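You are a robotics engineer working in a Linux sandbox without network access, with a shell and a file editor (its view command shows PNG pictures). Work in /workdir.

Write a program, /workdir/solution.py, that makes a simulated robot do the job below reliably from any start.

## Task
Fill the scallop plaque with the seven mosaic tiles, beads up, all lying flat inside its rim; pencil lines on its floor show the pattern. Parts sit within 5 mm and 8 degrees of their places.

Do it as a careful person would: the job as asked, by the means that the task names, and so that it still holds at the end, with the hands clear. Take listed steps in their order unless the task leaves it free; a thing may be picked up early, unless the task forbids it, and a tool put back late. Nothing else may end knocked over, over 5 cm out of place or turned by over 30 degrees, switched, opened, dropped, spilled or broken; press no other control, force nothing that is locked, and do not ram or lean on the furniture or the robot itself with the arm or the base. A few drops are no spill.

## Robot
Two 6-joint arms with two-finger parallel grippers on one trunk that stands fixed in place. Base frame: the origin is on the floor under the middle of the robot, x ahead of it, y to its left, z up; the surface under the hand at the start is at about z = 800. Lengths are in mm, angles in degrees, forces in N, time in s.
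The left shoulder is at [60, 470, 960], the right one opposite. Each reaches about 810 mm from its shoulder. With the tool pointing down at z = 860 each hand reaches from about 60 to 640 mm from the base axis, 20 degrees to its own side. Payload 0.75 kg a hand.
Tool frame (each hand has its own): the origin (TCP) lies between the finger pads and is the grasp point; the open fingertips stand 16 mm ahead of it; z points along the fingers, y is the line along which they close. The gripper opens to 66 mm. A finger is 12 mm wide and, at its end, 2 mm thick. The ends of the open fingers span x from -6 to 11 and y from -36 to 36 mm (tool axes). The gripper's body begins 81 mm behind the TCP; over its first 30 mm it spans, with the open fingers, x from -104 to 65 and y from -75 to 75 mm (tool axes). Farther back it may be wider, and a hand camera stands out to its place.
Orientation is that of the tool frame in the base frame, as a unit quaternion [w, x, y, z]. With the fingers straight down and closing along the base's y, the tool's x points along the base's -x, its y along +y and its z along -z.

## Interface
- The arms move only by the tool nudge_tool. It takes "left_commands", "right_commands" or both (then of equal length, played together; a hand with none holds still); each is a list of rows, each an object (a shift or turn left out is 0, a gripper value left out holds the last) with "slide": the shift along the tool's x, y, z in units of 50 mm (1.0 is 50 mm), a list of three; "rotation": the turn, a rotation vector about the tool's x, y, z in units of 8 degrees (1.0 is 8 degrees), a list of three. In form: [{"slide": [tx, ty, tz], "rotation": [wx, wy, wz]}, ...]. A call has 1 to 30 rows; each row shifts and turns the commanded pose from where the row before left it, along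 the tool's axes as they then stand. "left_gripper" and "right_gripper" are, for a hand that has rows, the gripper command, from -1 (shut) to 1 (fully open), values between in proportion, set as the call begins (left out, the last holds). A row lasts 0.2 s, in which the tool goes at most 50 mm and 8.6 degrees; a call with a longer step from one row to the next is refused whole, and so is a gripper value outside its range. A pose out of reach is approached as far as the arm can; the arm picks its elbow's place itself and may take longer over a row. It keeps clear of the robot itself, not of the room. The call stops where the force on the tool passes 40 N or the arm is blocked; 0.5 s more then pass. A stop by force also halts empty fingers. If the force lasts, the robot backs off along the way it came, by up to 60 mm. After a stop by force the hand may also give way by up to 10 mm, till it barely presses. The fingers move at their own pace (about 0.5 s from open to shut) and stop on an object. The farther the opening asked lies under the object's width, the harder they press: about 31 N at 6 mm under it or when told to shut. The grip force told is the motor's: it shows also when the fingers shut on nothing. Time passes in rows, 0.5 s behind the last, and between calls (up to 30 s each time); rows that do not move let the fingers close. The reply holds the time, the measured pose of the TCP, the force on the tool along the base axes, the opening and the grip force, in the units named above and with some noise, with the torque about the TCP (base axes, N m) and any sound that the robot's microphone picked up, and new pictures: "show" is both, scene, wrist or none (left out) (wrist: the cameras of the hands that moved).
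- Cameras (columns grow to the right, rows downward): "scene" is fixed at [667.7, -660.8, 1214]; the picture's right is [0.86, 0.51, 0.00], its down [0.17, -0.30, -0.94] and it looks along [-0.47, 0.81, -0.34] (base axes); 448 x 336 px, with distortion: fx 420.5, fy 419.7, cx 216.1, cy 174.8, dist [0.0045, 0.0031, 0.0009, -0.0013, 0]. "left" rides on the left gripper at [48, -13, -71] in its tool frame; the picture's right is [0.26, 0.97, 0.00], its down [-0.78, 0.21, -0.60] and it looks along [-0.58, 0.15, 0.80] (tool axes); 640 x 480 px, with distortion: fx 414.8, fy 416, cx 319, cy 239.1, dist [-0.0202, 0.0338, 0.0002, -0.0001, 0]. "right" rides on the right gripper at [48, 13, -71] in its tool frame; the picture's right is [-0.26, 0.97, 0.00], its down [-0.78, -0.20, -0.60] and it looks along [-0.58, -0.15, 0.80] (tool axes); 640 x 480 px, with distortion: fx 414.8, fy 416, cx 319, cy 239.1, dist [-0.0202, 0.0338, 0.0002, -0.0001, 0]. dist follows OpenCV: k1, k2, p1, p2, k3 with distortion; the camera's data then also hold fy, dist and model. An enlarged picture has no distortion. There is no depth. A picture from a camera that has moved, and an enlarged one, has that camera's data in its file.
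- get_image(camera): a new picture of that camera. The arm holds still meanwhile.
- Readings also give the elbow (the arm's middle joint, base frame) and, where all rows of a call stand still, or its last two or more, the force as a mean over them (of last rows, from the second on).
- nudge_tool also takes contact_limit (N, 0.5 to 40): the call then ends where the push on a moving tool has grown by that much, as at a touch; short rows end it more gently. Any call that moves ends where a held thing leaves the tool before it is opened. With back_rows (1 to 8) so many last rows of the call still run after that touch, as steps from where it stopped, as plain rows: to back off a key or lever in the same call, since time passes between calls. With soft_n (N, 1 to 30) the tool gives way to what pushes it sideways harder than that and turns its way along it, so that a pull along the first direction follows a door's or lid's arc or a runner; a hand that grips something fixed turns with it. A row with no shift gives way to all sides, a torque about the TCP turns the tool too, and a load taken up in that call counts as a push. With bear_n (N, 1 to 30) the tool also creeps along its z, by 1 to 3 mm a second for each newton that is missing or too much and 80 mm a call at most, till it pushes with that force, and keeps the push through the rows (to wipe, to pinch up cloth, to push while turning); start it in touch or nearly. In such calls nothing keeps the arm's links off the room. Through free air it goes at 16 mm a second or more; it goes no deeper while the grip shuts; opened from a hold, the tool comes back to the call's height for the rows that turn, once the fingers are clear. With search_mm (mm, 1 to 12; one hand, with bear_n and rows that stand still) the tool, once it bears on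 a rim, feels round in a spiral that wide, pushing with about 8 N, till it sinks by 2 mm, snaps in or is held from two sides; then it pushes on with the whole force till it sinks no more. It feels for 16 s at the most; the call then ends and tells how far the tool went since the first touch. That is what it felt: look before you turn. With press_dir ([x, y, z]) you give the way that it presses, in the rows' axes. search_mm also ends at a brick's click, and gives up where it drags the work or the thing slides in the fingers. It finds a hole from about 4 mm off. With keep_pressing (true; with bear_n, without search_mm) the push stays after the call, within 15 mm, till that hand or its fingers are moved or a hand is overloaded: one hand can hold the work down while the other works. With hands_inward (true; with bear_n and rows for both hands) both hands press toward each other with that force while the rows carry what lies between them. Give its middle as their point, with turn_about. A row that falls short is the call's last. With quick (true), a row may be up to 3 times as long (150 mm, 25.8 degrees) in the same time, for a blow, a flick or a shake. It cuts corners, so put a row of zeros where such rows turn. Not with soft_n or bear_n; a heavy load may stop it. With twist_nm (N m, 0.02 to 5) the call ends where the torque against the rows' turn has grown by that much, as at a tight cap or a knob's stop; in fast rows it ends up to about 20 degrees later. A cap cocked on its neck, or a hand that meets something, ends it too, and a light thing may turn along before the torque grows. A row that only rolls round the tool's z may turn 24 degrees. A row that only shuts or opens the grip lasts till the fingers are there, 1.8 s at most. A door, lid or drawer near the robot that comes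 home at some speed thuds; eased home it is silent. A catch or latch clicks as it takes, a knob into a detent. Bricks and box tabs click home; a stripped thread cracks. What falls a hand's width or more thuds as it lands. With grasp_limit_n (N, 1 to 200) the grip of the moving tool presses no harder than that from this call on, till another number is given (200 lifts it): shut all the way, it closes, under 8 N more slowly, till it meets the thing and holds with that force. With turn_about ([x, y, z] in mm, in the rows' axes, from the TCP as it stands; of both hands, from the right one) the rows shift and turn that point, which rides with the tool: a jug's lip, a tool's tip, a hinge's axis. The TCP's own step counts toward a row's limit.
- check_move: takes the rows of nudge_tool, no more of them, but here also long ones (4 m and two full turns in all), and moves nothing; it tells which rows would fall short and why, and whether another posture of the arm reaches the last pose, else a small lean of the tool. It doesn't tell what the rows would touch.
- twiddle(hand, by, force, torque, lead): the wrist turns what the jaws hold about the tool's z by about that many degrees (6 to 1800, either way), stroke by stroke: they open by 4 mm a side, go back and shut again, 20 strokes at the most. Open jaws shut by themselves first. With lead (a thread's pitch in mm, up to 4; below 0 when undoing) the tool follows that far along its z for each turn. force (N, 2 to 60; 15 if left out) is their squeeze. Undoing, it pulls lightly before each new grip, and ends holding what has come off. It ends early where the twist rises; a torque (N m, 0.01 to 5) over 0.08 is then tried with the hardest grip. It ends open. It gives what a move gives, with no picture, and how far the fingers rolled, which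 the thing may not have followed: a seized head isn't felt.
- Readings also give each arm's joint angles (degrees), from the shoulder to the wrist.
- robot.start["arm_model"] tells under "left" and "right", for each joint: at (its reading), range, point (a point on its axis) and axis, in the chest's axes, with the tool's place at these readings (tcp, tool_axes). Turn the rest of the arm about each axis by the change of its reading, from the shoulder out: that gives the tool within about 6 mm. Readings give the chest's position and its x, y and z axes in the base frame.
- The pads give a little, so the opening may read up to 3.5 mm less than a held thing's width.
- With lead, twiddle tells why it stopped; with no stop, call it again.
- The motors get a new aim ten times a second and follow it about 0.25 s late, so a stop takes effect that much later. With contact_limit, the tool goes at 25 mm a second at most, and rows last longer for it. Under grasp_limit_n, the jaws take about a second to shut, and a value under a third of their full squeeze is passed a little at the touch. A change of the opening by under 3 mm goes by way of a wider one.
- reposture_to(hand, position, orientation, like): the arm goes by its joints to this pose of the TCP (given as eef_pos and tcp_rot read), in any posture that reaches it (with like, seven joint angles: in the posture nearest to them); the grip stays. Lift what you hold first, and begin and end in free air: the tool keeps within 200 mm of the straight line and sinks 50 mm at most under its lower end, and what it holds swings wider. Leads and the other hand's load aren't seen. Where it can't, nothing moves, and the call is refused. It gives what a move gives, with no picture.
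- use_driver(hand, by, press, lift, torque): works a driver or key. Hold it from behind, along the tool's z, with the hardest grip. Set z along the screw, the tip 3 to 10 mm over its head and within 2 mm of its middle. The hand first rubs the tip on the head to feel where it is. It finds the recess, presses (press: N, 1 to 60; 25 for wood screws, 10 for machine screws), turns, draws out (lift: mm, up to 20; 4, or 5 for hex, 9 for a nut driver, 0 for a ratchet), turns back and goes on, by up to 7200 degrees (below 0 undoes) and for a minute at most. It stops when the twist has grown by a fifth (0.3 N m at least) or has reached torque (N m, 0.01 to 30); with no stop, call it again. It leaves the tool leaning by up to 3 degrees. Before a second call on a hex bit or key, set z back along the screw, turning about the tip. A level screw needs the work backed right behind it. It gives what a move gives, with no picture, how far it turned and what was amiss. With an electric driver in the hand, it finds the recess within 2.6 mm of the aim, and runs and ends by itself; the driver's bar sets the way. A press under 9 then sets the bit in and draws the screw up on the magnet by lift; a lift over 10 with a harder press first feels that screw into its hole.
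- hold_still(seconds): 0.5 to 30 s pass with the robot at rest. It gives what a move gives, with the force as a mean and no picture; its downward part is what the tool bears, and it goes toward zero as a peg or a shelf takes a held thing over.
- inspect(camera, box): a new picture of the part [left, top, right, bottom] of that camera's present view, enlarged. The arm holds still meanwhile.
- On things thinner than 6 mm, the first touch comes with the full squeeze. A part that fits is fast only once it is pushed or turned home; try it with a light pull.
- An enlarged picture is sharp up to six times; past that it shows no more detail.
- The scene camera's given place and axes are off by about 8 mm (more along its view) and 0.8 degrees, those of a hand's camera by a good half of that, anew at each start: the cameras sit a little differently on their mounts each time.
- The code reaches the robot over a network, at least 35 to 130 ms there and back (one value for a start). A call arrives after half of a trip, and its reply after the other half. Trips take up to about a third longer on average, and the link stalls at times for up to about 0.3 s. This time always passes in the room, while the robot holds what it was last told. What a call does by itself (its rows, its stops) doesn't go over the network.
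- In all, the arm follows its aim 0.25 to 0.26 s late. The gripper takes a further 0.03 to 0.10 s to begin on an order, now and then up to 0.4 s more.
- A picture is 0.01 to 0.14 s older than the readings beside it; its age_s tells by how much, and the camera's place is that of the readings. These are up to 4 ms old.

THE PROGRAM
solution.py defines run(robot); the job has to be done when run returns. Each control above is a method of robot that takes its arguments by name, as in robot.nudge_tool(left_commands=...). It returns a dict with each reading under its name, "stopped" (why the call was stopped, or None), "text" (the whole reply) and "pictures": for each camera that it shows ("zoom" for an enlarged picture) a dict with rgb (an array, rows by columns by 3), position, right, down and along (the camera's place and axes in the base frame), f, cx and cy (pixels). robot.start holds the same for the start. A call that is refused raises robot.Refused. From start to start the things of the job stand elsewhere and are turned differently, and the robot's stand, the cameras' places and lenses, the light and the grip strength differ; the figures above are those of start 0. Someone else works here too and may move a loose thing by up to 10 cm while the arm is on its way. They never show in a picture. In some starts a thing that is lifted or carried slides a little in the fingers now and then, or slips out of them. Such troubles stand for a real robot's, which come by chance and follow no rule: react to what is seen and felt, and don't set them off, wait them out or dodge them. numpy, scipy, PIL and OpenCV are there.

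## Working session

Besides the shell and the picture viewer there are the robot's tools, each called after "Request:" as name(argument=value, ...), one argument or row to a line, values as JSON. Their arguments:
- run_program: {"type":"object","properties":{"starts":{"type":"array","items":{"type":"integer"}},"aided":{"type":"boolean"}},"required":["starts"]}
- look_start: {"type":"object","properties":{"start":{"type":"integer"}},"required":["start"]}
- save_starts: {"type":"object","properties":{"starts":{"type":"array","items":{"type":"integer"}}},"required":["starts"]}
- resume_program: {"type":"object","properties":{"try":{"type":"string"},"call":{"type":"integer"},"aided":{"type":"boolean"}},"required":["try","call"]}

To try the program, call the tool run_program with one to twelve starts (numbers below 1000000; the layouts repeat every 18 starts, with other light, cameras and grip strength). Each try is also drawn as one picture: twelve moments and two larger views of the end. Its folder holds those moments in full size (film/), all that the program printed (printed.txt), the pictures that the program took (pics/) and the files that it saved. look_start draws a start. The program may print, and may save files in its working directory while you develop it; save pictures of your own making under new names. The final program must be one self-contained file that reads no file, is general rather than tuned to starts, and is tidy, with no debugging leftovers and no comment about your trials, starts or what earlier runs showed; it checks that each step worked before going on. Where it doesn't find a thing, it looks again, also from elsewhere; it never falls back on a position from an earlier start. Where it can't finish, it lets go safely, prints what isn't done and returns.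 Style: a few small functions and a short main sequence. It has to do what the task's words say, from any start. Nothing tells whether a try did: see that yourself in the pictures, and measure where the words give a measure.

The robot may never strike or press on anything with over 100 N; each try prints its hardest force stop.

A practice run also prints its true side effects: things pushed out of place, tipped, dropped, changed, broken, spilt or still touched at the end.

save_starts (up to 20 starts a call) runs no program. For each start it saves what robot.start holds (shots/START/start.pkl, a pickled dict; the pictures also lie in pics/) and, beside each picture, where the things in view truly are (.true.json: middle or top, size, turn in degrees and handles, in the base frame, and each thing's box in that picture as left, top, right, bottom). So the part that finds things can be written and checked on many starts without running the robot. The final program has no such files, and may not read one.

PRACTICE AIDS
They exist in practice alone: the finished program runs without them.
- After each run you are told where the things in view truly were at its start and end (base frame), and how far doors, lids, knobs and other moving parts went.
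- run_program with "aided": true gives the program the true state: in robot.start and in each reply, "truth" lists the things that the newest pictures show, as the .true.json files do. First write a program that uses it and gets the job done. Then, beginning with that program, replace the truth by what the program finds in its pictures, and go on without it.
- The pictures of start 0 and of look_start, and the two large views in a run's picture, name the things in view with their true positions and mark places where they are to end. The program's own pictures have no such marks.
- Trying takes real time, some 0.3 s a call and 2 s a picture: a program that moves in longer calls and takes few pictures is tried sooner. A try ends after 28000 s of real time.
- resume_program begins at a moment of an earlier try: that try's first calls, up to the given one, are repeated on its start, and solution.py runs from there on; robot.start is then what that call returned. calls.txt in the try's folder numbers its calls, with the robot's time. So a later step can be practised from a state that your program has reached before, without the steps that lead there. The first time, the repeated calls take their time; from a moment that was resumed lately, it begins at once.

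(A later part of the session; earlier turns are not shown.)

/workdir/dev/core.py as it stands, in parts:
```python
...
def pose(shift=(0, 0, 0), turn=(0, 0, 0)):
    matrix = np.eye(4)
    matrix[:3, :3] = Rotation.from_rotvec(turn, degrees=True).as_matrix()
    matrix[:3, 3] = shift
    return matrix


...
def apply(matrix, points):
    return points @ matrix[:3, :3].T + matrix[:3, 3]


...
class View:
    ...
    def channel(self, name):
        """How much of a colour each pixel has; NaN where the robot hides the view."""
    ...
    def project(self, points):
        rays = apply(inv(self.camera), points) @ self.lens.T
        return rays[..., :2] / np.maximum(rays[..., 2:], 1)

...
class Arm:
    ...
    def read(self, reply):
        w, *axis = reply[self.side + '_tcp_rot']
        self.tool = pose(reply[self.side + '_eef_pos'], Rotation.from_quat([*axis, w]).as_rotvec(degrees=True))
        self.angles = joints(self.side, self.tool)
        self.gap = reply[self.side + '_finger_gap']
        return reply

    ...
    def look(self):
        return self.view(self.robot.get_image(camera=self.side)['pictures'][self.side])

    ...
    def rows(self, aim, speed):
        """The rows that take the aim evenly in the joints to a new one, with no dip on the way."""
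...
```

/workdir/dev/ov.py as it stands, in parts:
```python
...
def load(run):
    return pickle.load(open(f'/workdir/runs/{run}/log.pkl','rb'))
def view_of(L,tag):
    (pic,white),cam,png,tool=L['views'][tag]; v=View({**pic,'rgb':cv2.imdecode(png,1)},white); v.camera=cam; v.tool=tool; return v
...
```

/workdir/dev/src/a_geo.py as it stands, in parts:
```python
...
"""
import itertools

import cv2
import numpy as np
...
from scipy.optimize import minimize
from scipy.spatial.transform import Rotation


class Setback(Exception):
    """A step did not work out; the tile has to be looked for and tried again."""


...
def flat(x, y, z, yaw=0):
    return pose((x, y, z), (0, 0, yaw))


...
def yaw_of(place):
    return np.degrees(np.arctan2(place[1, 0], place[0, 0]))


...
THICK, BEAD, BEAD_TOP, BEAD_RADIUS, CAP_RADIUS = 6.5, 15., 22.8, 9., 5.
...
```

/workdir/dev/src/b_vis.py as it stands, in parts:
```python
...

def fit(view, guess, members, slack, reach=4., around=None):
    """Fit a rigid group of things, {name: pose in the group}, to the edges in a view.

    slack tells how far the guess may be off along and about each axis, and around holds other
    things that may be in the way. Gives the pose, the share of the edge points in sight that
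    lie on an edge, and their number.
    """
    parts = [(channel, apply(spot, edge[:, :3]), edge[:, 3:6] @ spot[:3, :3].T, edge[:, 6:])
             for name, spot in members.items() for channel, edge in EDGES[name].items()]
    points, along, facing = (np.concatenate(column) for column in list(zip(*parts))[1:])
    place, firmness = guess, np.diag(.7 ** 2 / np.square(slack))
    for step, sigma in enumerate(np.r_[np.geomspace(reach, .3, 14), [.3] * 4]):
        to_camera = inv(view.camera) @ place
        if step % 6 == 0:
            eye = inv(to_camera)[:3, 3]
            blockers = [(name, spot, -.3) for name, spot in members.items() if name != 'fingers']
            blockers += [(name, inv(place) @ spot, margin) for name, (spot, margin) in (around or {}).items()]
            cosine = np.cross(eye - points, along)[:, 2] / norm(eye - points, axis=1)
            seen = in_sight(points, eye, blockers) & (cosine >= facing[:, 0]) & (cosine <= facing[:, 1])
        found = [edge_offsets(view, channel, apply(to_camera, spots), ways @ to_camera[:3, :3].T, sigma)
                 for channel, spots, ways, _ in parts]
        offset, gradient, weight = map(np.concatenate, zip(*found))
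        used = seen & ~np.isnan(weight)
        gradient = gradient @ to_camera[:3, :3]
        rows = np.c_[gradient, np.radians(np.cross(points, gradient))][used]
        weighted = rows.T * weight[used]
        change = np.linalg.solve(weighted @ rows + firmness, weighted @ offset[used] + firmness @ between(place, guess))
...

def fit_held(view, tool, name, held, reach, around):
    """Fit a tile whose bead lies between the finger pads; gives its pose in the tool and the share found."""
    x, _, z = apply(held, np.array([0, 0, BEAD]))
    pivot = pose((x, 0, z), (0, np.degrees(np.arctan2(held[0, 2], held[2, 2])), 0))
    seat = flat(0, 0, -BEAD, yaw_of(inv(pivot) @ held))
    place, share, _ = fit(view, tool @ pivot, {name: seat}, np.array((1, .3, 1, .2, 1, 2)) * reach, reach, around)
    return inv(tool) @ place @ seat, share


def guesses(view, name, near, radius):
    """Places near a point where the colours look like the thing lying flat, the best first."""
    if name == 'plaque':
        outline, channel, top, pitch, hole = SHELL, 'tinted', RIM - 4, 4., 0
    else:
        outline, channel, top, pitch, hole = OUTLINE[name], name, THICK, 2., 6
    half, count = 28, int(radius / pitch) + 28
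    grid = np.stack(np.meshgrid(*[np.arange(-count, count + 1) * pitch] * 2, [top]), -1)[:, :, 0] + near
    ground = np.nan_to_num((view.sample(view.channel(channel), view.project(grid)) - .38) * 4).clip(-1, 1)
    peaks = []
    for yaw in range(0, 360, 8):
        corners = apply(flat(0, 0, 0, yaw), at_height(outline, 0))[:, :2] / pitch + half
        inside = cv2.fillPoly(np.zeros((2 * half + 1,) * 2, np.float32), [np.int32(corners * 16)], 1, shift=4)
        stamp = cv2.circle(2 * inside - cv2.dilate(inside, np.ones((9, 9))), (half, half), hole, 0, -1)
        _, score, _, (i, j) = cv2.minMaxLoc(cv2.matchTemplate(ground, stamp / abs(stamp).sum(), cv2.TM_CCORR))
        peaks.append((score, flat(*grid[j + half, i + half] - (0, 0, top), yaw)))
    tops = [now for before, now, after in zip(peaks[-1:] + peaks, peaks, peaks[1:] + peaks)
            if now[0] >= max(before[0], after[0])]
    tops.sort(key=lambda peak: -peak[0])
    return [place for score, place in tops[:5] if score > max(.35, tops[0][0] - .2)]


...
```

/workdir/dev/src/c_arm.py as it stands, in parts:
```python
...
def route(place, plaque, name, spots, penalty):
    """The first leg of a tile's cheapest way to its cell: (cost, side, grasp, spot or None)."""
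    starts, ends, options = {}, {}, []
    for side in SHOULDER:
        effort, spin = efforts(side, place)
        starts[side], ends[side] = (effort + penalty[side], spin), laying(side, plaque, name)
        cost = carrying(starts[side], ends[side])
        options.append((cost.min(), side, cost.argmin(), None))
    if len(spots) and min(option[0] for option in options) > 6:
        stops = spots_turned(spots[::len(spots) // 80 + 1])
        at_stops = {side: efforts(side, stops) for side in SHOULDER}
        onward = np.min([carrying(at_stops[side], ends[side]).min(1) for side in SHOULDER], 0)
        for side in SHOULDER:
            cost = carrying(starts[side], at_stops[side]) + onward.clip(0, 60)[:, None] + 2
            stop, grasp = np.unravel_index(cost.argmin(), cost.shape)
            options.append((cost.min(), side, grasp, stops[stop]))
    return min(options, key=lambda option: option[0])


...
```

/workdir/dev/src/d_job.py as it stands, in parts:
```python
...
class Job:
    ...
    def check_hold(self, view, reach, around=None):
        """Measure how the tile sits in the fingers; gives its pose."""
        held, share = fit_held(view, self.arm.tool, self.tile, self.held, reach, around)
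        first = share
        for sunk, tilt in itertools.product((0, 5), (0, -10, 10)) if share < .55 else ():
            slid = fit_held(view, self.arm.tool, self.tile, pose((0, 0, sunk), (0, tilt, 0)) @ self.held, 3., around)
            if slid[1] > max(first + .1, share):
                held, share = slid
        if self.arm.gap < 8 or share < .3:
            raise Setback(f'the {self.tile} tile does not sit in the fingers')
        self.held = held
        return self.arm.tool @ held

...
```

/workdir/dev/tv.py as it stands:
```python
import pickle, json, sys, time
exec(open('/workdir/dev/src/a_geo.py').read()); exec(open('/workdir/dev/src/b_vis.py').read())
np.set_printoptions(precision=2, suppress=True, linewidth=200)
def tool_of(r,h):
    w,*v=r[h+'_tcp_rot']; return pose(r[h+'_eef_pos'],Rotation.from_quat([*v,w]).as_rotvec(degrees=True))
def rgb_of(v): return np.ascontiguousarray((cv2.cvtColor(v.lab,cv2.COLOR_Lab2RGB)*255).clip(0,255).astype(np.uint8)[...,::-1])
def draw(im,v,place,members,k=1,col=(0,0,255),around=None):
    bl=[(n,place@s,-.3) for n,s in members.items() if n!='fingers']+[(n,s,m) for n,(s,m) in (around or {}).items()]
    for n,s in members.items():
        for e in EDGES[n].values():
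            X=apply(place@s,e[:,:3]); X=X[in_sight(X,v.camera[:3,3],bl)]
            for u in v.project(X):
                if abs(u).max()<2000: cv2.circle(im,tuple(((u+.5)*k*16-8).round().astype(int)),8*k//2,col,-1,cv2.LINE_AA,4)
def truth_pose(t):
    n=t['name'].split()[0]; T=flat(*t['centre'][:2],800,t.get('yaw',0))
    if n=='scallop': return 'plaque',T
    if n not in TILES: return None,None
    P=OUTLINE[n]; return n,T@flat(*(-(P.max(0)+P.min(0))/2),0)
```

```bash
cd /workdir; sed -n 348,400p runs/018_start60/trace.txt | cut -c1-175 | sed 's/bias.*\]//'; cd dev; python ov.py 018_start60 3 392 402 404 406 408 410 414 418 422 top
```

```text
[389 493]       step l [628.6 271.9 889.5] err [-0.6  0.1 -1.2] [0.1 0.3 0.1]  16.6
[390 493]  hold orange bead [ 5.5 12.9] axis -17.3 yaw -90.1 0.75
[390 493] ENTRY orange [-4.5  0.6  0.6] clear 1.91
[391 496]       step l [451.8  21.8 887.5] err [-1.2  0.5 -2. ] [0.1 0.1 0.4]  16.6
[392 496]   track orange [ -2.1 -11.4  44.8  -0.2   0.2   1.1] clear -9.8 0.81 389 bead [ 5.6 12.7] axis -17.5 yaw -90.2 0.75
[393 498]       step l [453.   11.  880.2] err [-0.7  0.2 -0.8] [-0.1 -0.   0.4]  16.6
[394 498]   track orange [ 0.3 -0.9 38.6  0.3 -0.2  0.1] clear 1.0 0.80 380 bead [ 5.6 12.7] axis -17.6 yaw -90.2 0.72
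[395 500]       step l [452.9  10.6 871.1] err [ 0.1  1.  -0.7] [0.2 0.2 0. ]  16.6
[396 500]   track orange [-0.4 -0.8 29.7 -0.7 -0.2  0.2] clear 1.1 0.79 350 bead [ 5.6 12.7] axis -17.8 yaw -90.1 0.67
[397 502]       step l [452.8  11.2 864.1] err [-0.4 -0.  -0.8] [0.2 0.1 0.3]  16.6
[398 502]   track orange [-0.5  0.1 22.9  0.5 -0.1  0.8] clear 1.8 0.78 327 bead [ 5.4 12.9] axis -17.2 yaw -89.8 0.59
[399 504]       step l [452.3  11.2 857.8] err [0.3 0.  1.2] [-0.2 -0.2  0.1]  16.6
[400 504]   track orange [-0.7  4.9 15.4  1.4 -0.1  0.2] clear -2.3 0.77 302 bead [ 1.9 17.1] axis -16.2 yaw -89.7 0.55
[401 505]       step l [450.7  14.6 856.8] err [1.  0.1 0.5] [ 0.1 -0.   0.1]  16.6
[402 505]   track orange [-0.9  1.9 12.1  0.9 -0.  -0.7] clear 0.4 0.74 327 bead [ 1.2 18.5] axis -15.3 yaw -90.1 0.60
[403 507]       step l [450.6  15.6 854.8] err [0.7 0.3 0.1] [ 0.1  0.  -0. ]  16.6
[404 507]   track orange [-0.5  0.6  9.3  0.7 -0.1 -0.2] clear 1.5 0.75 288 bead [ 1.1 18.7] axis -14.7 yaw -90.1 0.62
[405 509]       step l [451.1  15.9 851. ] err [ 0.8 -0.1  0.5] [-0.1  0.  -0.2]  16.6
[406 509]   track orange [-0.6  0.2  5.7  1.  -0.1 -0.3] clear 1.9 0.69 265 bead [ 1.2 18.7] axis -14.1 yaw -90.2 0.60
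[407 510]       step l [451.5  15.2 848.1] err [1.1 0.4 0.5] [ 0.   0.  -0.2]  16.6
[408 510]   track orange [-1.3 -0.7  3.2  0.4 -0.1 -0.8] clear 0.8 0.75 250 bead [ 1.8 18. ] axis -13.7 yaw -90.7 0.56
[408 510] INSERT orange True
[408 510] SNUG orange [ 2.1 -1.  -0.2]
[409 512]       step l [445.5  13.6 847.1] err [2.  0.7 1.2] [-0.  -0.2 -0. ]  16.6
[410 512]   track orange [-2.4  0.   3.7  0.2  0.1  0.3] clear 0.0 0.74 239 bead [ 2.3 17.3] axis -13.7 yaw -90.4 0.61
[411 514]       step l [445.6  13.3 844.7] err [1.3 0.3 3.3] [-0.3 -0.2  0.1]  16.6
[412 514]   track orange [-1.5  0.3  3.6  0.2  0.   0. ] clear 0.1 0.73 237 bead [ 2.5 16.9] axis -14.2 yaw -90.3 0.60
[413 516]       step l [447.3  13.  848.5] err [ 0.3 -0.6  0.5] [ 0.   0.1 -0.1]  16.6
[415 519]       step l [447.7  12.3 884. ] err [-0.1 -0.8  1.4] [ 0.1  0.1 -0.4]  33.5
[416 521]       step l [ 437.7  133.8 1011.1] err [-0.4 -0.3 -1.5] [ 0.2 -0.1 -0.1]  65.5
[418 521]  locate plaque [ 479.8   62.8  789.6   -2.6    5.5 -158.6] [(np.float64(0.81), 1309)]
[419 524]       step l [ 479.8  154.6 1011.1] err [ 0.5 -0.  -0.9] [ 0.2 -0.1  0.2]  65.5
[421 524]  locate plaque [ 478.1   59.2  791.2   -3.1    5.7 -158.7] [(np.float64(0.84), 1408)]
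[422 531]       step l [ 478.1   89.  1029.4] err [ 1.   0.1 -0.1] [ 0.1 -0.3 -0.2]  65.5
[424 531]  locate plaque [ 471.5   60.5  791.6   -3.     5.2 -159.5] [(np.float64(0.82), 1662)]
[424 531] LAID teal [-0.5  1.   0. ] -0.2; purple [-0.9  0.8  0.4] -0.6; yellow [0.4 0.  0.4] 0.4;
[424 531] ROUTE blue [ 422.8   59.3  806.2   -5.7   18.3 -158.4] 83 cost 6.0 left 135 -9 None
[425 536]       step l [402.4  49.6 925.9] err [ 0.4 -0.4  1.4] [-0.3  0.4  0.2]  65.5
[426 536]  locate blue [ 444.9   60.8  805.9    0.8   11.2 -157.2] [(np.float64(0.65), 157)]
[427 539]       step l [446.7  56.5 866.8] err [-0.9 -0.1  1. ] [ 0.1  0.  -0.2]  65.5
[429 540]       step l [444.6  49.2 856. ] err [-2.1  2.4 -2.9] [ 0.4  0.6 -0.1]  33.5
[431 542]       step l [444.5  49.  847.1] err [-0.3  0.2  1.6] [-0.3 -0.1  0. ]  33.5
[433 543]       step l [444.3  49.1 840. ] err [ 1.2 -1.5  4.6] [-0.6 -0.5  0. ]  33.5
[435 545]       step l [447.2  46.1 838.5] err [ 0.1 -0.8  0.3] [-0.5  0.2 -0.2]  33.5
[437 546]       step l [442.5  47.8 841.6] err [-0.  -0.3  0.2] [-0.1  0.2 -0.1]  33.5
[440 550]       step l [442.8  47.6 903.9] err [ 1.  -0.3 -1.1] [ 0.2 -0.   0.2]  16.6
[441 550]  hold blue bead [ 3.8 12.6] axis -7.9 yaw -135.1 0.77
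[441 550] ENTRY blue [-3.4  5.6  0.4] clear 1.43
[442 552]       step l [433.6  49.4 890.4] err [ 0.   0.2 -1. ] [ 0.1 -0.1  0.1]  16.6
[443 552]   track blue [ 10.7 -10.7  46.7  -0.5  -1.7  -1.2] clear -8.6 0.72 572 bead [ 3.8 12.8] axis -8.2 yaw -135.2 0.75
[444 561]       step l [446.8  44.1 882. ] err [ 0.5  1.8 -0.2] [ 0.3  0.  -0.1]  16.6
[445 561]   track blue [-1.4 -2.8 38.8 -0.3  0.3 -0.1] clear -1.4 0.72 537 bead [ 3.8 12.7] axis -8.0 yaw -135.2 0.76
[446 563]       step l [447.3  43.4 873.1] err [ 0.5  0.4 -0.7] [ 0.  -0.2 -0.2]  16.6
```

View /workdir/dev/v.png

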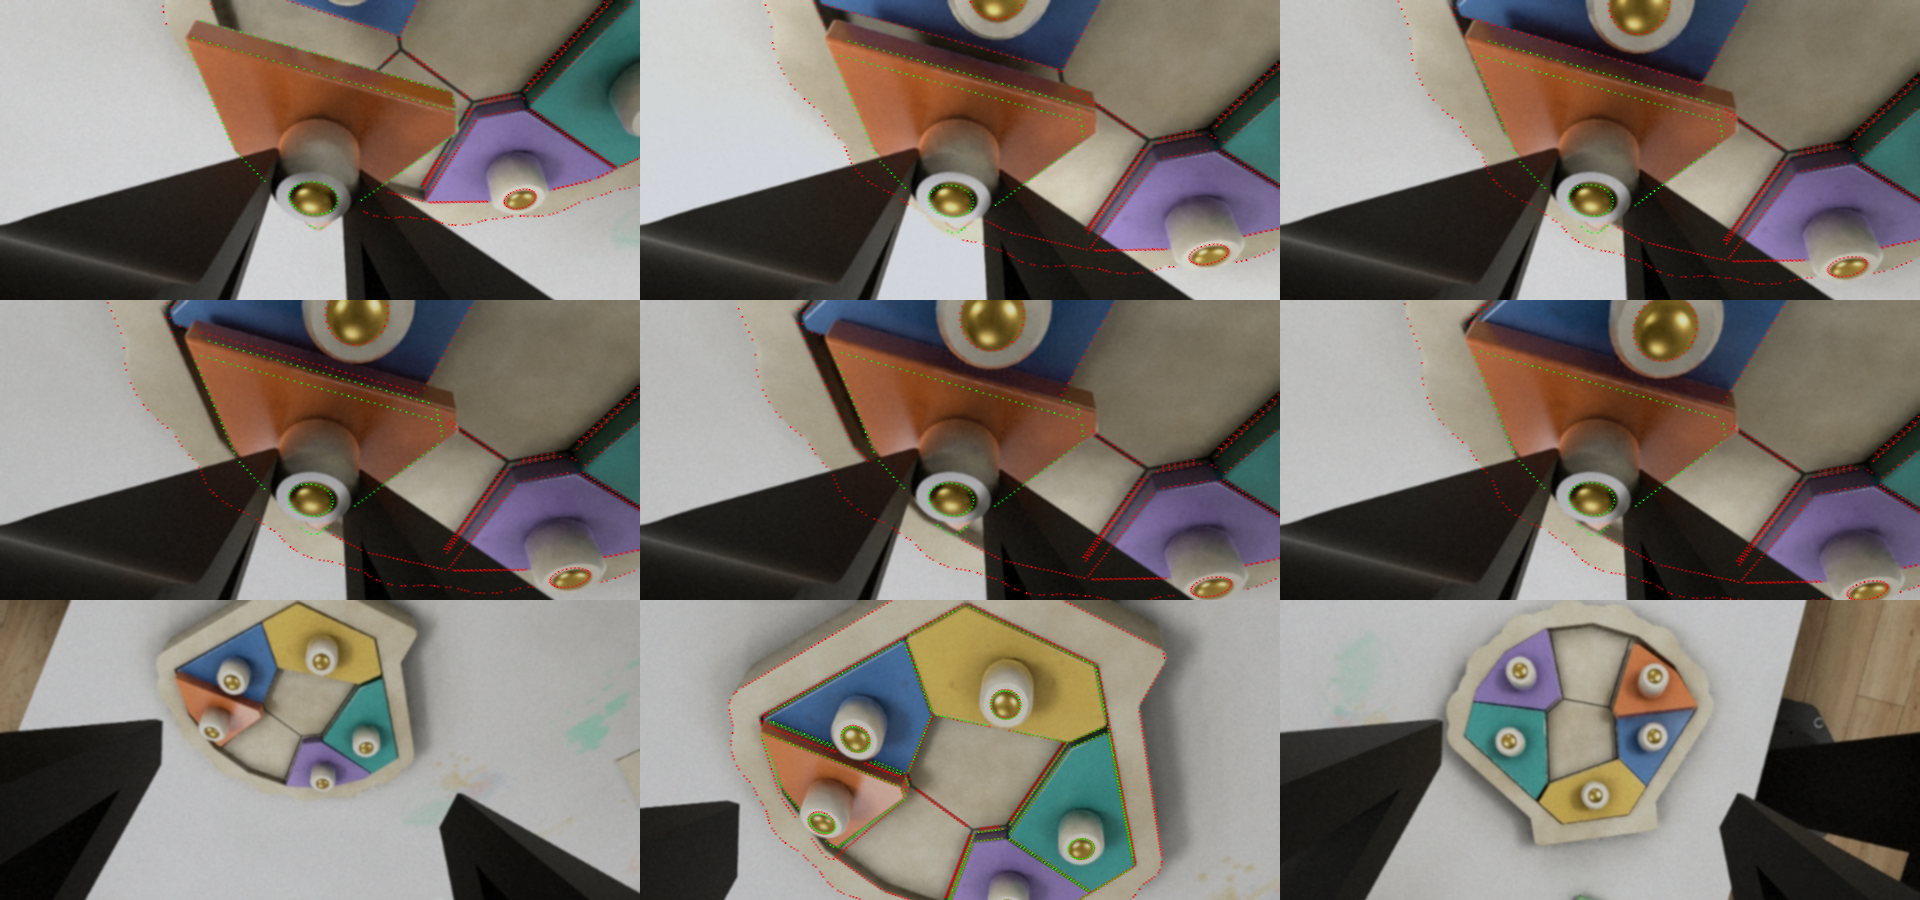

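```bash
cd /workdir/dev; python - <<'E'
s=open('src/b_vis.py').read()
s=s.replace('''def fit(view, guess, members, slack, reach=4., around=None):''','''def fit(view, guess, members, slack, reach=4., around=None, mirroring=False):''')
s=s.replace('''            cosine = np.cross(eye - points, along)[:, 2] / norm(eye - points, axis=1)
''','''            cosine = np.cross(eye - points, along)[:, 2] / norm(eye - points, axis=1) * (not mirroring)
''')
s=s.replace("def fit_held(view, tool, name, held, reach, around):","def fit_held(view, tool, name, held, reach, around, mirroring):")
s=s.replace('''    place, share, _ = fit(view, tool @ pivot, {name: seat}, np.array((1, .3, 1, .2, 1, 2)) * reach, reach, around)
''','''    slack = np.array((1, .3, 1, .2, 1, 2)) * reach
    place, share, _ = fit(view, tool @ pivot, {name: seat}, slack, reach, around, mirroring)
''')
open('src/b_vis.py','w').write(s)
E
cat > h2.py <<'E'
from ov import *
import glob,os
from multiprocessing import Pool
def hs(h): return np.r_[apply(h,np.array([0,0,16.5]))[::2], np.degrees(np.arctan2(h[0,2],-h[2,2])), np.degrees(np.arctan2(h[1,0],-h[0,0]))]
def A(v,name,held,reach,around):
    h,s=fit_held(v,v.tool,name,held,reach,around,False); first=s
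    for sunk,tilt in itertools.product((0,5),(0,-10,10)) if s<.55 else ():
        r=fit_held(v,v.tool,name,pose((0,0,sunk),(0,tilt,0))@held,3.,around,False)
        if r[1]>max(first+.1,s): h,s=r
    return h,s
def B(v,name,held,reach,around):
    fits=[fit_held(v,v.tool,name,held,reach,around,m) for m in (False,True)]
    h,s=max(fits,key=lambda f:f[1]); first=s
    for sunk,tilt in itertools.product((0,5),(0,-10,10)) if s<.55 else ():
        r=fit_held(v,v.tool,name,pose((0,0,sunk),(0,tilt,0))@held,3.,around,False)
        if r[1]>max(first+.1,s): h,s=r
    return h,s
def C(v,name,held,reach,around):
    h,s=fit_held(v,v.tool,name,held,reach,around,False)
    if s<.65:
        r=fit_held(v,v.tool,name,held,min(reach,.8),around,True)
        if r[1]>s: h,s=r
    first=s
    for sunk,tilt in itertools.product((0,5),(0,-10,10)) if s<.55 else ():
        r=fit_held(v,v.tool,name,pose((0,0,sunk),(0,tilt,0))@held,3.,around,False)
        if r[1]>max(first+.1,s): h,s=r
    return h,s
V=[A,B,C]
def one(run):
    L=load(run); seq={}; out=[]
    for t,fn,guess,members,slack,reach,around,r in L['fits']:
        if fn=='fit_held' and t not in seq: seq[t]=(guess,members,reach,around)
    for t,(guess,members,reach,around) in seq.items():
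        v=view_of(L,t); (name,seat),=members.items()
        if reach==3: H=[inv(v.tool)@guess@seat]*len(V)
        res=[f(v,name,h,reach,around) for f,h in zip(V,H)]
        out.append((run,t[0],name,reach,[hs(h) for h in H],[hs(r[0]) for r in res],[r[1] for r in res])); H=[r[0] for r in res]
    return out
if __name__=='__main__':
    runs=[os.path.basename(p) for p in sorted(glob.glob('/workdir/runs/01[578]_*'))]
    with Pool(2) as p: R=sum(p.map(one,runs,1),[])
    pickle.dump(R,open('h2.pkl','wb'))
E
time OMP_NUM_THREADS=1 timeout 570 python h2.py
```

```text
real	4m6.078s
user	7m44.851s
sys	0m5.994s
```

```bash
cd /workdir/dev; cat > h3.py <<'E'
import pickle,numpy as np
np.set_printoptions(precision=1,suppress=True,linewidth=200)
R=pickle.load(open('h2.pkl','rb')); n=len(R[0][6])
S=np.array([r[6] for r in R]); print(len(R)); print(np.percentile(S,[0,1,5,25,50],axis=0).round(2).tolist())
for i in range(n):
    d=np.array([np.linalg.norm((r[5][i]-r[4][i])[:2]) for r in R if r[3]<3]); print(i,[(d>k).sum() for k in (.5,1,2,3)])
last=None
for r in R:
    P=np.array(r[5]); d=np.abs(P-P[0])
    if d[:,:2].max()>1.2 or d[:,2].max()>3:
        key=(r[0],r[2])
        if key!=last or k<2: print(r[0],r[1],r[2],*[f'{p} {s:.2f}' for p,s in zip(P,r[6])],sep=' | ')
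        k=k+1 if key==last else 0; last=key
E
python h3.py | cut -c1-170 | head -90
```

```text
2729
[[0.0, 0.0, 0.0], [0.48, 0.48, 0.5], [0.57, 0.58, 0.58], [0.72, 0.72, 0.72], [0.77, 0.77, 0.77]]
0 [np.int64(74), np.int64(37), np.int64(21), np.int64(14)]
1 [np.int64(70), np.int64(31), np.int64(18), np.int64(12)]
2 [np.int64(48), np.int64(18), np.int64(12), np.int64(8)]
015_start11 | 297 | purple | [   3.8    8.6  -11.2 -134. ] 0.60 | [   3.8    8.6  -11.2 -134. ] 0.60 | [   2.5   10.1   -9.3 -134.8] 0.63
015_start11 | 356 | orange | [   3.    10.7   -8.5 -179.9] 0.61 | [   5.5    7.5   -8.7 -179. ] 0.61 | [   3.    10.7   -8.5 -179.9] 0.61
015_start11 | 358 | orange | [   3.1   10.5   -8.4 -179.8] 0.64 | [   3.7    9.3   -8.6 -179.1] 0.66 | [   3.2   10.4   -8.5 -179.6] 0.66
015_start3 | 149 | teal | [   3.     9.9  -17.1 -119. ] 0.64 | [   5.8    6.8  -16.6 -118.9] 0.64 | [   3.     9.9  -17.1 -119. ] 0.64
015_start6 | 395 | orange | [  1.   24.  -21.4 -79. ] 0.54 | [  5.8  17.2 -16.9 -79.8] 0.65 | [  5.8  17.2 -16.8 -80. ] 0.64
015_start6 | 397 | orange | [  0.8  23.7 -21.2 -80.3] 0.46 | [  5.8  17.2 -16.8 -79.8] 0.63 | [  5.8  17.1 -16.8 -79.9] 0.62
015_start6 | 399 | orange | [  0.9  23.7 -20.8 -80.5] 0.46 | [  5.8  17.1 -16.8 -79.8] 0.63 | [  5.8  17.1 -16.8 -79.9] 0.62
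017_start13 | 52 | yellow | [ 3.2  8.4 -0.4 43.9] 0.55 | [ 3.2  8.4 -0.4 43.9] 0.55 | [ 2.4  9.6  0.3 45.3] 0.55
017_start13 | 54 | yellow | [ 3.2  8.4 -0.8 43.8] 0.54 | [ 3.2  8.4 -0.8 43.8] 0.54 | [ 2.4  9.6  0.1 45.3] 0.54
017_start13 | 56 | yellow | [ 3.3  8.1 -1.6 43.7] 0.51 | [ 3.3  8.1 -1.6 43.7] 0.51 | [ 2.3  9.6 -0.4 45.5] 0.51
018_start58 | 37 | yellow | [ 4.   7.5 -9.5 43.6] 0.50 | [ 4.   7.5 -9.5 43.6] 0.50 | [ 3.   8.9 -9.1 45.3] 0.54
018_start58 | 39 | yellow | [ 4.6  6.7 -9.7 43.6] 0.51 | [ 4.6  6.7 -9.7 43.6] 0.51 | [ 3.   8.9 -9.1 45.3] 0.51
018_start58 | 41 | yellow | [ 4.7  6.4 -9.8 43.4] 0.50 | [ 4.7  6.4 -9.8 43.4] 0.50 | [ 3.   8.8 -9.1 45.2] 0.50
018_start60 | 400 | orange | [  1.9  17.1 -16.2 -89.7] 0.55 | [  5.8  12.4 -17.5 -90.3] 0.69 | [  5.8  12.4 -17.8 -90.4] 0.69
018_start60 | 402 | orange | [  1.2  18.5 -15.3 -90.1] 0.60 | [  5.8  12.4 -17.5 -90.3] 0.68 | [  5.8  12.4 -17.8 -90.4] 0.68
018_start60 | 404 | orange | [  1.1  18.7 -14.7 -90.1] 0.62 | [  5.5  12.6 -17.1 -89.8] 0.70 | [  5.5  12.7 -17.4 -89.9] 0.70
018_start60 | 846 | green | [   5.4    8.2  -22.8 -104.5] 0.46 | [   6.7    8.3  -22.8 -103.9] 0.49 | [   3.6   11.2  -23.9 -103.5] 0.50
018_start60 | 848 | green | [   6.9    6.8  -23.7 -103.7] 0.54 | [   6.9    7.3  -22.7 -103.8] 0.52 | [   3.6   11.2  -23.9 -103.7] 0.52
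018_start60 | 891 | pink | [   4.7    7.9   -9.3 -117.3] 0.57 | [   4.7    7.9   -9.3 -117.3] 0.57 | [   3.5    9.7   -8.9 -119.3] 0.70
018_start62 | 58 | yellow | [ 4.5  8.6 -9.7 43.3] 0.48 | [ 4.5  8.6 -9.7 43.3] 0.48 | [ 3.5  9.9 -9.1 45.2] 0.53
018_start62 | 60 | yellow | [  4.7   8.2 -10.   43. ] 0.47 | [  4.7   8.2 -10.   43. ] 0.47 | [ 3.5  9.9 -9.1 45.3] 0.52
018_start62 | 62 | yellow | [  4.7   8.1 -10.1  42.9] 0.46 | [  4.7   8.1 -10.1  42.9] 0.46 | [ 3.5  9.9 -9.1 45.3] 0.49
```

```bash
cd /workdir/dev; python - <<'E'
import pickle,numpy as np
np.set_printoptions(precision=1,suppress=True,linewidth=200)
R=pickle.load(open('h2.pkl','rb'))
for i,r in enumerate(R):
    d=r[5][2]-r[4][2]
    if r[3]<3 and (np.linalg.norm(d[:2])>1 or abs(d[2])>3): print(r[0],r[1],r[2],r[4][2],'->',r[5][2],'%.2f -> %.2f'%(R[i-1][6][2],r[6][2]))
print()
for r in R:
    if r[6][2]<.47: print(r[0],r[1],r[2],r[3],r[5][2],'%.2f'%r[6][2])
E
```

```text
015_start11 28 yellow [   3.1   11.    24.  -163.7] -> [   1.8   14.1   23.5 -166.4] 0.78 -> 0.75
015_start11 162 teal [   3.2    8.4   -9.  -104.9] -> [   3.4    9.8   -9.  -102.5] 0.77 -> 0.77
015_start3 194 blue [  4.4  10.4 -34.9 -50.9] -> [  5.3  11.2 -35.9 -47.2] 0.66 -> 0.63
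015_start6 389 orange [  3.6  10.7 -16.9 -90. ] -> [  5.6  17.3 -16.6 -79.9] 0.72 -> 0.66
015_start6 519 pink [   3.8    9.1   -8.6 -119.5] -> [   4.8   15.3   -9.1 -123.1] 0.71 -> 0.77
017_start13 118 teal [   2.9    9.6   -0.2 -149.5] -> [   6.4    8.    -1.  -153.9] 0.72 -> 0.40
017_start13 272 purple [   3.9   10.3   -0.  -120.4] -> [   4.    16.2    0.3 -123.6] 0.70 -> 0.76
017_start15 142 teal [  3.1   9.   -0.2 104.6] -> [  3.6  14.4  -0.5 101.8] 0.77 -> 0.76
017_start17 159 blue [ 3.6  9.   0.2 14.7] -> [ 3.7 15.5  0.2 12.1] 0.79 -> 0.79
017_start32 29 yellow [ 2.9 11.9 17.1 31. ] -> [ 2.3 13.7 16.6 33.4] 0.78 -> 0.70
017_start32 77 teal [ 3.   9.   0.2 75.3] -> [ 3.1 10.1 -0.1 77.1] 0.81 -> 0.80
017_start37 101 teal [  2.6   9.7 -16.2 118.8] -> [  3.5  12.  -16.3 121.3] 0.63 -> 0.68
017_start37 265 orange [  2.9   9.    0.2 -30.3] -> [  3.4  11.4   0.6 -33.6] 0.75 -> 0.75
017_start37 351 pink [ 2.  10.5  0.  14.9] -> [ 2.  12.9 -0.1 11.4] 0.75 -> 0.75
017_start44 377 pink [ 3.   9.7  0.1 29.6] -> [ 3.3 18.4 -0.4 33.7] 0.79 -> 0.80
018_start54 388 pink [ 2.7 10.3 -0.  90.2] -> [ 3.2  8.8  1.9 90.5] 0.76 -> 0.69
018_start62 252 purple [  2.    8.4   0.3 149.8] -> [  3.1   7.3   0.  149.8] 0.70 -> 0.74
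018_start62 330 orange [  2.4   9.3   0.3 -30. ] -> [  2.5  11.5   0.6 -33.4] 0.77 -> 0.76

015_start11 139 teal 3.0 [  17.    21.2  -21.7 -146. ] 0.21
015_start6 478 green 1.5 [   2.4    9.6  -23.6 -104.1] 0.45
015_start6 480 green 1.5 [   2.6    9.4  -23.7 -103.6] 0.46
017_start13 85 teal 3.0 [ 5.8 11.3  0.1 50.2] 0.07
017_start13 118 teal 2.0 [   6.4    8.    -1.  -153.9] 0.40
017_start16 45 yellow 1.5 [   2.9   10.1  -16.8 -148.6] 0.47
017_start37 76 teal 3.0 [  1.8  10.9 -16.7  46.4] 0.00
018_start58 61 yellow 1.5 [  3.    8.7 -11.8  46. ] 0.47
```

```bash
cd /workdir/dev; python - <<'E'
s=open('src/b_vis.py').read()
s=s.replace('''    slack tells how far the guess may be off along and about each axis, and around holds other
    things that may be in the way. Gives the pose, the share of the edge points in sight that
    lie on an edge, and their number.
''','''    slack tells how far the guess may be off along and about each axis, around holds other things
    that may be in the way, and mirroring says that no side of a tile shows its own colour. Gives
    the pose, the share of the edge points in sight that lie on an edge, and their number.
''')
old=s[s.index("def fit_held("):s.index("def guesses(")]
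new='''def fit_held(view, tool, name, last, reach, around):
    """Fit a tile whose bead lies between the finger pads; gives the share found and its pose in the tool."""
    def starting(held, reach, mirroring=False):
        x, _, z = apply(held, np.array([0, 0, BEAD]))
        pivot = pose((x, 0, z), (0, np.degrees(np.arctan2(held[0, 2], held[2, 2])), 0))
        seat, slack = flat(0, 0, -BEAD, yaw_of(inv(pivot) @ held)), np.array((1, .3, 1, .2, 1, 2)) * reach
        place, share, _ = fit(view, tool @ pivot, {name: seat}, slack, reach, around, mirroring)
        return share, inv(tool) @ place @ seat

    best = starting(last, reach)
    if best[0] < .65:
        best = max(best, starting(last, .8, mirroring=True), key=FIRST)
    if best[0] < .55:
        slid = max((starting(pose((0, 0, sunk), (0, tilt, 0)) @ last, 3.) for sunk in (0, 5) for tilt in (0, -10, 10)), key=FIRST)
        best = slid if slid[0] > best[0] + .1 else best
    return best


'''
s=s.replace(old,new)
open('src/b_vis.py','w').write(s)
a=open('src/a_geo.py').read()
a=a.replace("import itertools\n","import itertools\nfrom operator import itemgetter\n").replace("import Rotation\n\n\n","import Rotation\n\nFIRST = itemgetter(0)\n\n\n",1)
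open('src/a_geo.py','w').write(a)
c=open('src/c_arm.py').read()
c=c.replace("return min(options, key=lambda option: option[0])","return min(options, key=FIRST)")
open('src/c_arm.py','w').write(c)
s=open('src/d_job.py').read()
old=s[s.index("        held, share = fit_held("):s.index("        if self.arm.gap < 8 or share")]
s=s.replace(old,"        share, held = fit_held(view, self.arm.tool, self.tile, self.held, reach, around)\n")
open('src/d_job.py','w').write(s)
E
for s in 1 4 5 8; do echo == $s; grep -n "locate [a-oq-z]\|locate p[iu]" ../runs/016_start$s/trace.txt | python -c "
import sys,re,numpy as np
for l in sys.stdin:
    m=re.search(r'\[(\d+) \d+\]  locate (\w+) \[(.*?)\] .*?\((\d\.\d+)\), (\d+)',l); v=np.array(m[3].split(),float)
    from scipy.spatial.transform import Rotation as R
    t=np.degrees(np.arccos(R.from_rotvec(v[3:],degrees=True).as_matrix()[2,2]))
    if t>13 or float(m[4])<.67: print(m[1],m[2],v[:3],'tilt %.0f'%t,m[4],m[5])
"; done
```

```text
== 1
== 4
0 teal [ 383.5 -269.2  794.8] tilt 2 0.61 154
148 teal [297.7  43.4 825.9] tilt 19 0.87 149
150 teal [303.   47.2 825.6] tilt 19 0.88 156
404 orange [470.3 140.1 814.3] tilt 33 0.63 126
410 orange [467.6 141.  815.9] tilt 26 0.65 135
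418 orange [471.8 134.9 796.1] tilt 25 0.64 138
576 orange [465.5 145.5 810.8] tilt 24 0.66 137
== 5
== 8
46 yellow [289.8  60.2 822.5] tilt 16 0.77 149
48 yellow [293.4  54.3 824.9] tilt 18 0.81 149
221 blue [369.2  81.1 824.7] tilt 25 0.77 145
224 blue [363.1  90.9 838.9] tilt 35 0.88 145
226 blue [366.1  92.8 840.8] tilt 36 0.77 165
470 green [304.2 171.9 817.7] tilt 5 0.64 143
476 green [303.1 175.3 804.4] tilt 11 0.62 143
511 green [303.3 177.  781.4] tilt 6 0.59 105
546 green [294.  184.1 825. ] tilt 8 0.6 107
593 green [291.8 165.9 806.1] tilt 35 0.64 143
597 green [285.5 177.1 807.3] tilt 38 0.63 143
601 green [296.2 168.  805.4] tilt 32 0.61 143
605 green [284.8 169.5 803.7] tilt 33 0.59 143
607 green [293.  174.9 816.6] tilt 37 0.59 143
609 green [289.8 174.7 814. ] tilt 38 0.59 143
```

```bash
cd /workdir/dev; cat > o1.py <<'E'
from ov import *
CASES={'016_start1':('orange',366,(554,336)),'016_start4':('orange',387,(462,154)),'016_start5':('pink',539,(458,160)),'016_start8':('green',461,(289,177))}
def blob(v,name,xy):
    m=np.uint8(np.nan_to_num(v.channel(name))>.38); n,lab,st,cen=cv2.connectedComponentsWithStats(m)
    u=v.project(np.array([[*xy,815.]]))[0]
    ok=[i for i in range(1,n) if st[i,4]>300 and norm(cen[i]-u)<110*v.lens[0,0]/415 and st[i,0]>0 and st[i,1]>0 and st[i,0]+st[i,2]<640 and st[i,1]+st[i,3]<480]
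    return (st[max(ok,key=lambda i:st[i,4])],cen[max(ok,key=lambda i:st[i,4])]) if ok else None
if __name__=='__main__':
    keep=[];rows=[]
    for run,(name,after,xy) in CASES.items():
        L=load(run); ims=[]
        for t in L['views']:
            if t[0]>after+2:
                v=view_of(L,t); b=blob(v,name,xy)
                if b is not None and v.tool[2,3]>900 and L['calls'][t[0]-1][0]=='get_image':
                    keep.append((run,t,name,xy,L['views'][t])); st,c=b; h=int(max(st[2:4])*.8)+8
                    im=cv2.resize(cv2.getRectSubPix(rgb_of(v),(2*h,2*h),tuple(c)),(160,160),interpolation=cv2.INTER_CUBIC); cv2.putText(im,str(t[0]),(2,14),0,.5,(0,0,0),1); ims.append(im)
        print(run,len(ims)); ims=ims[::len(ims)//10+1]; rows.append(np.hstack(ims+[ims[0]*0]*(10-len(ims))))
    cv2.imwrite('v.png',np.vstack(rows)); pickle.dump(keep,open('over.pkl','wb'))
E
python o1.py
```

```text
016_start1 12
016_start4 27
016_start5 9
016_start8 27
```

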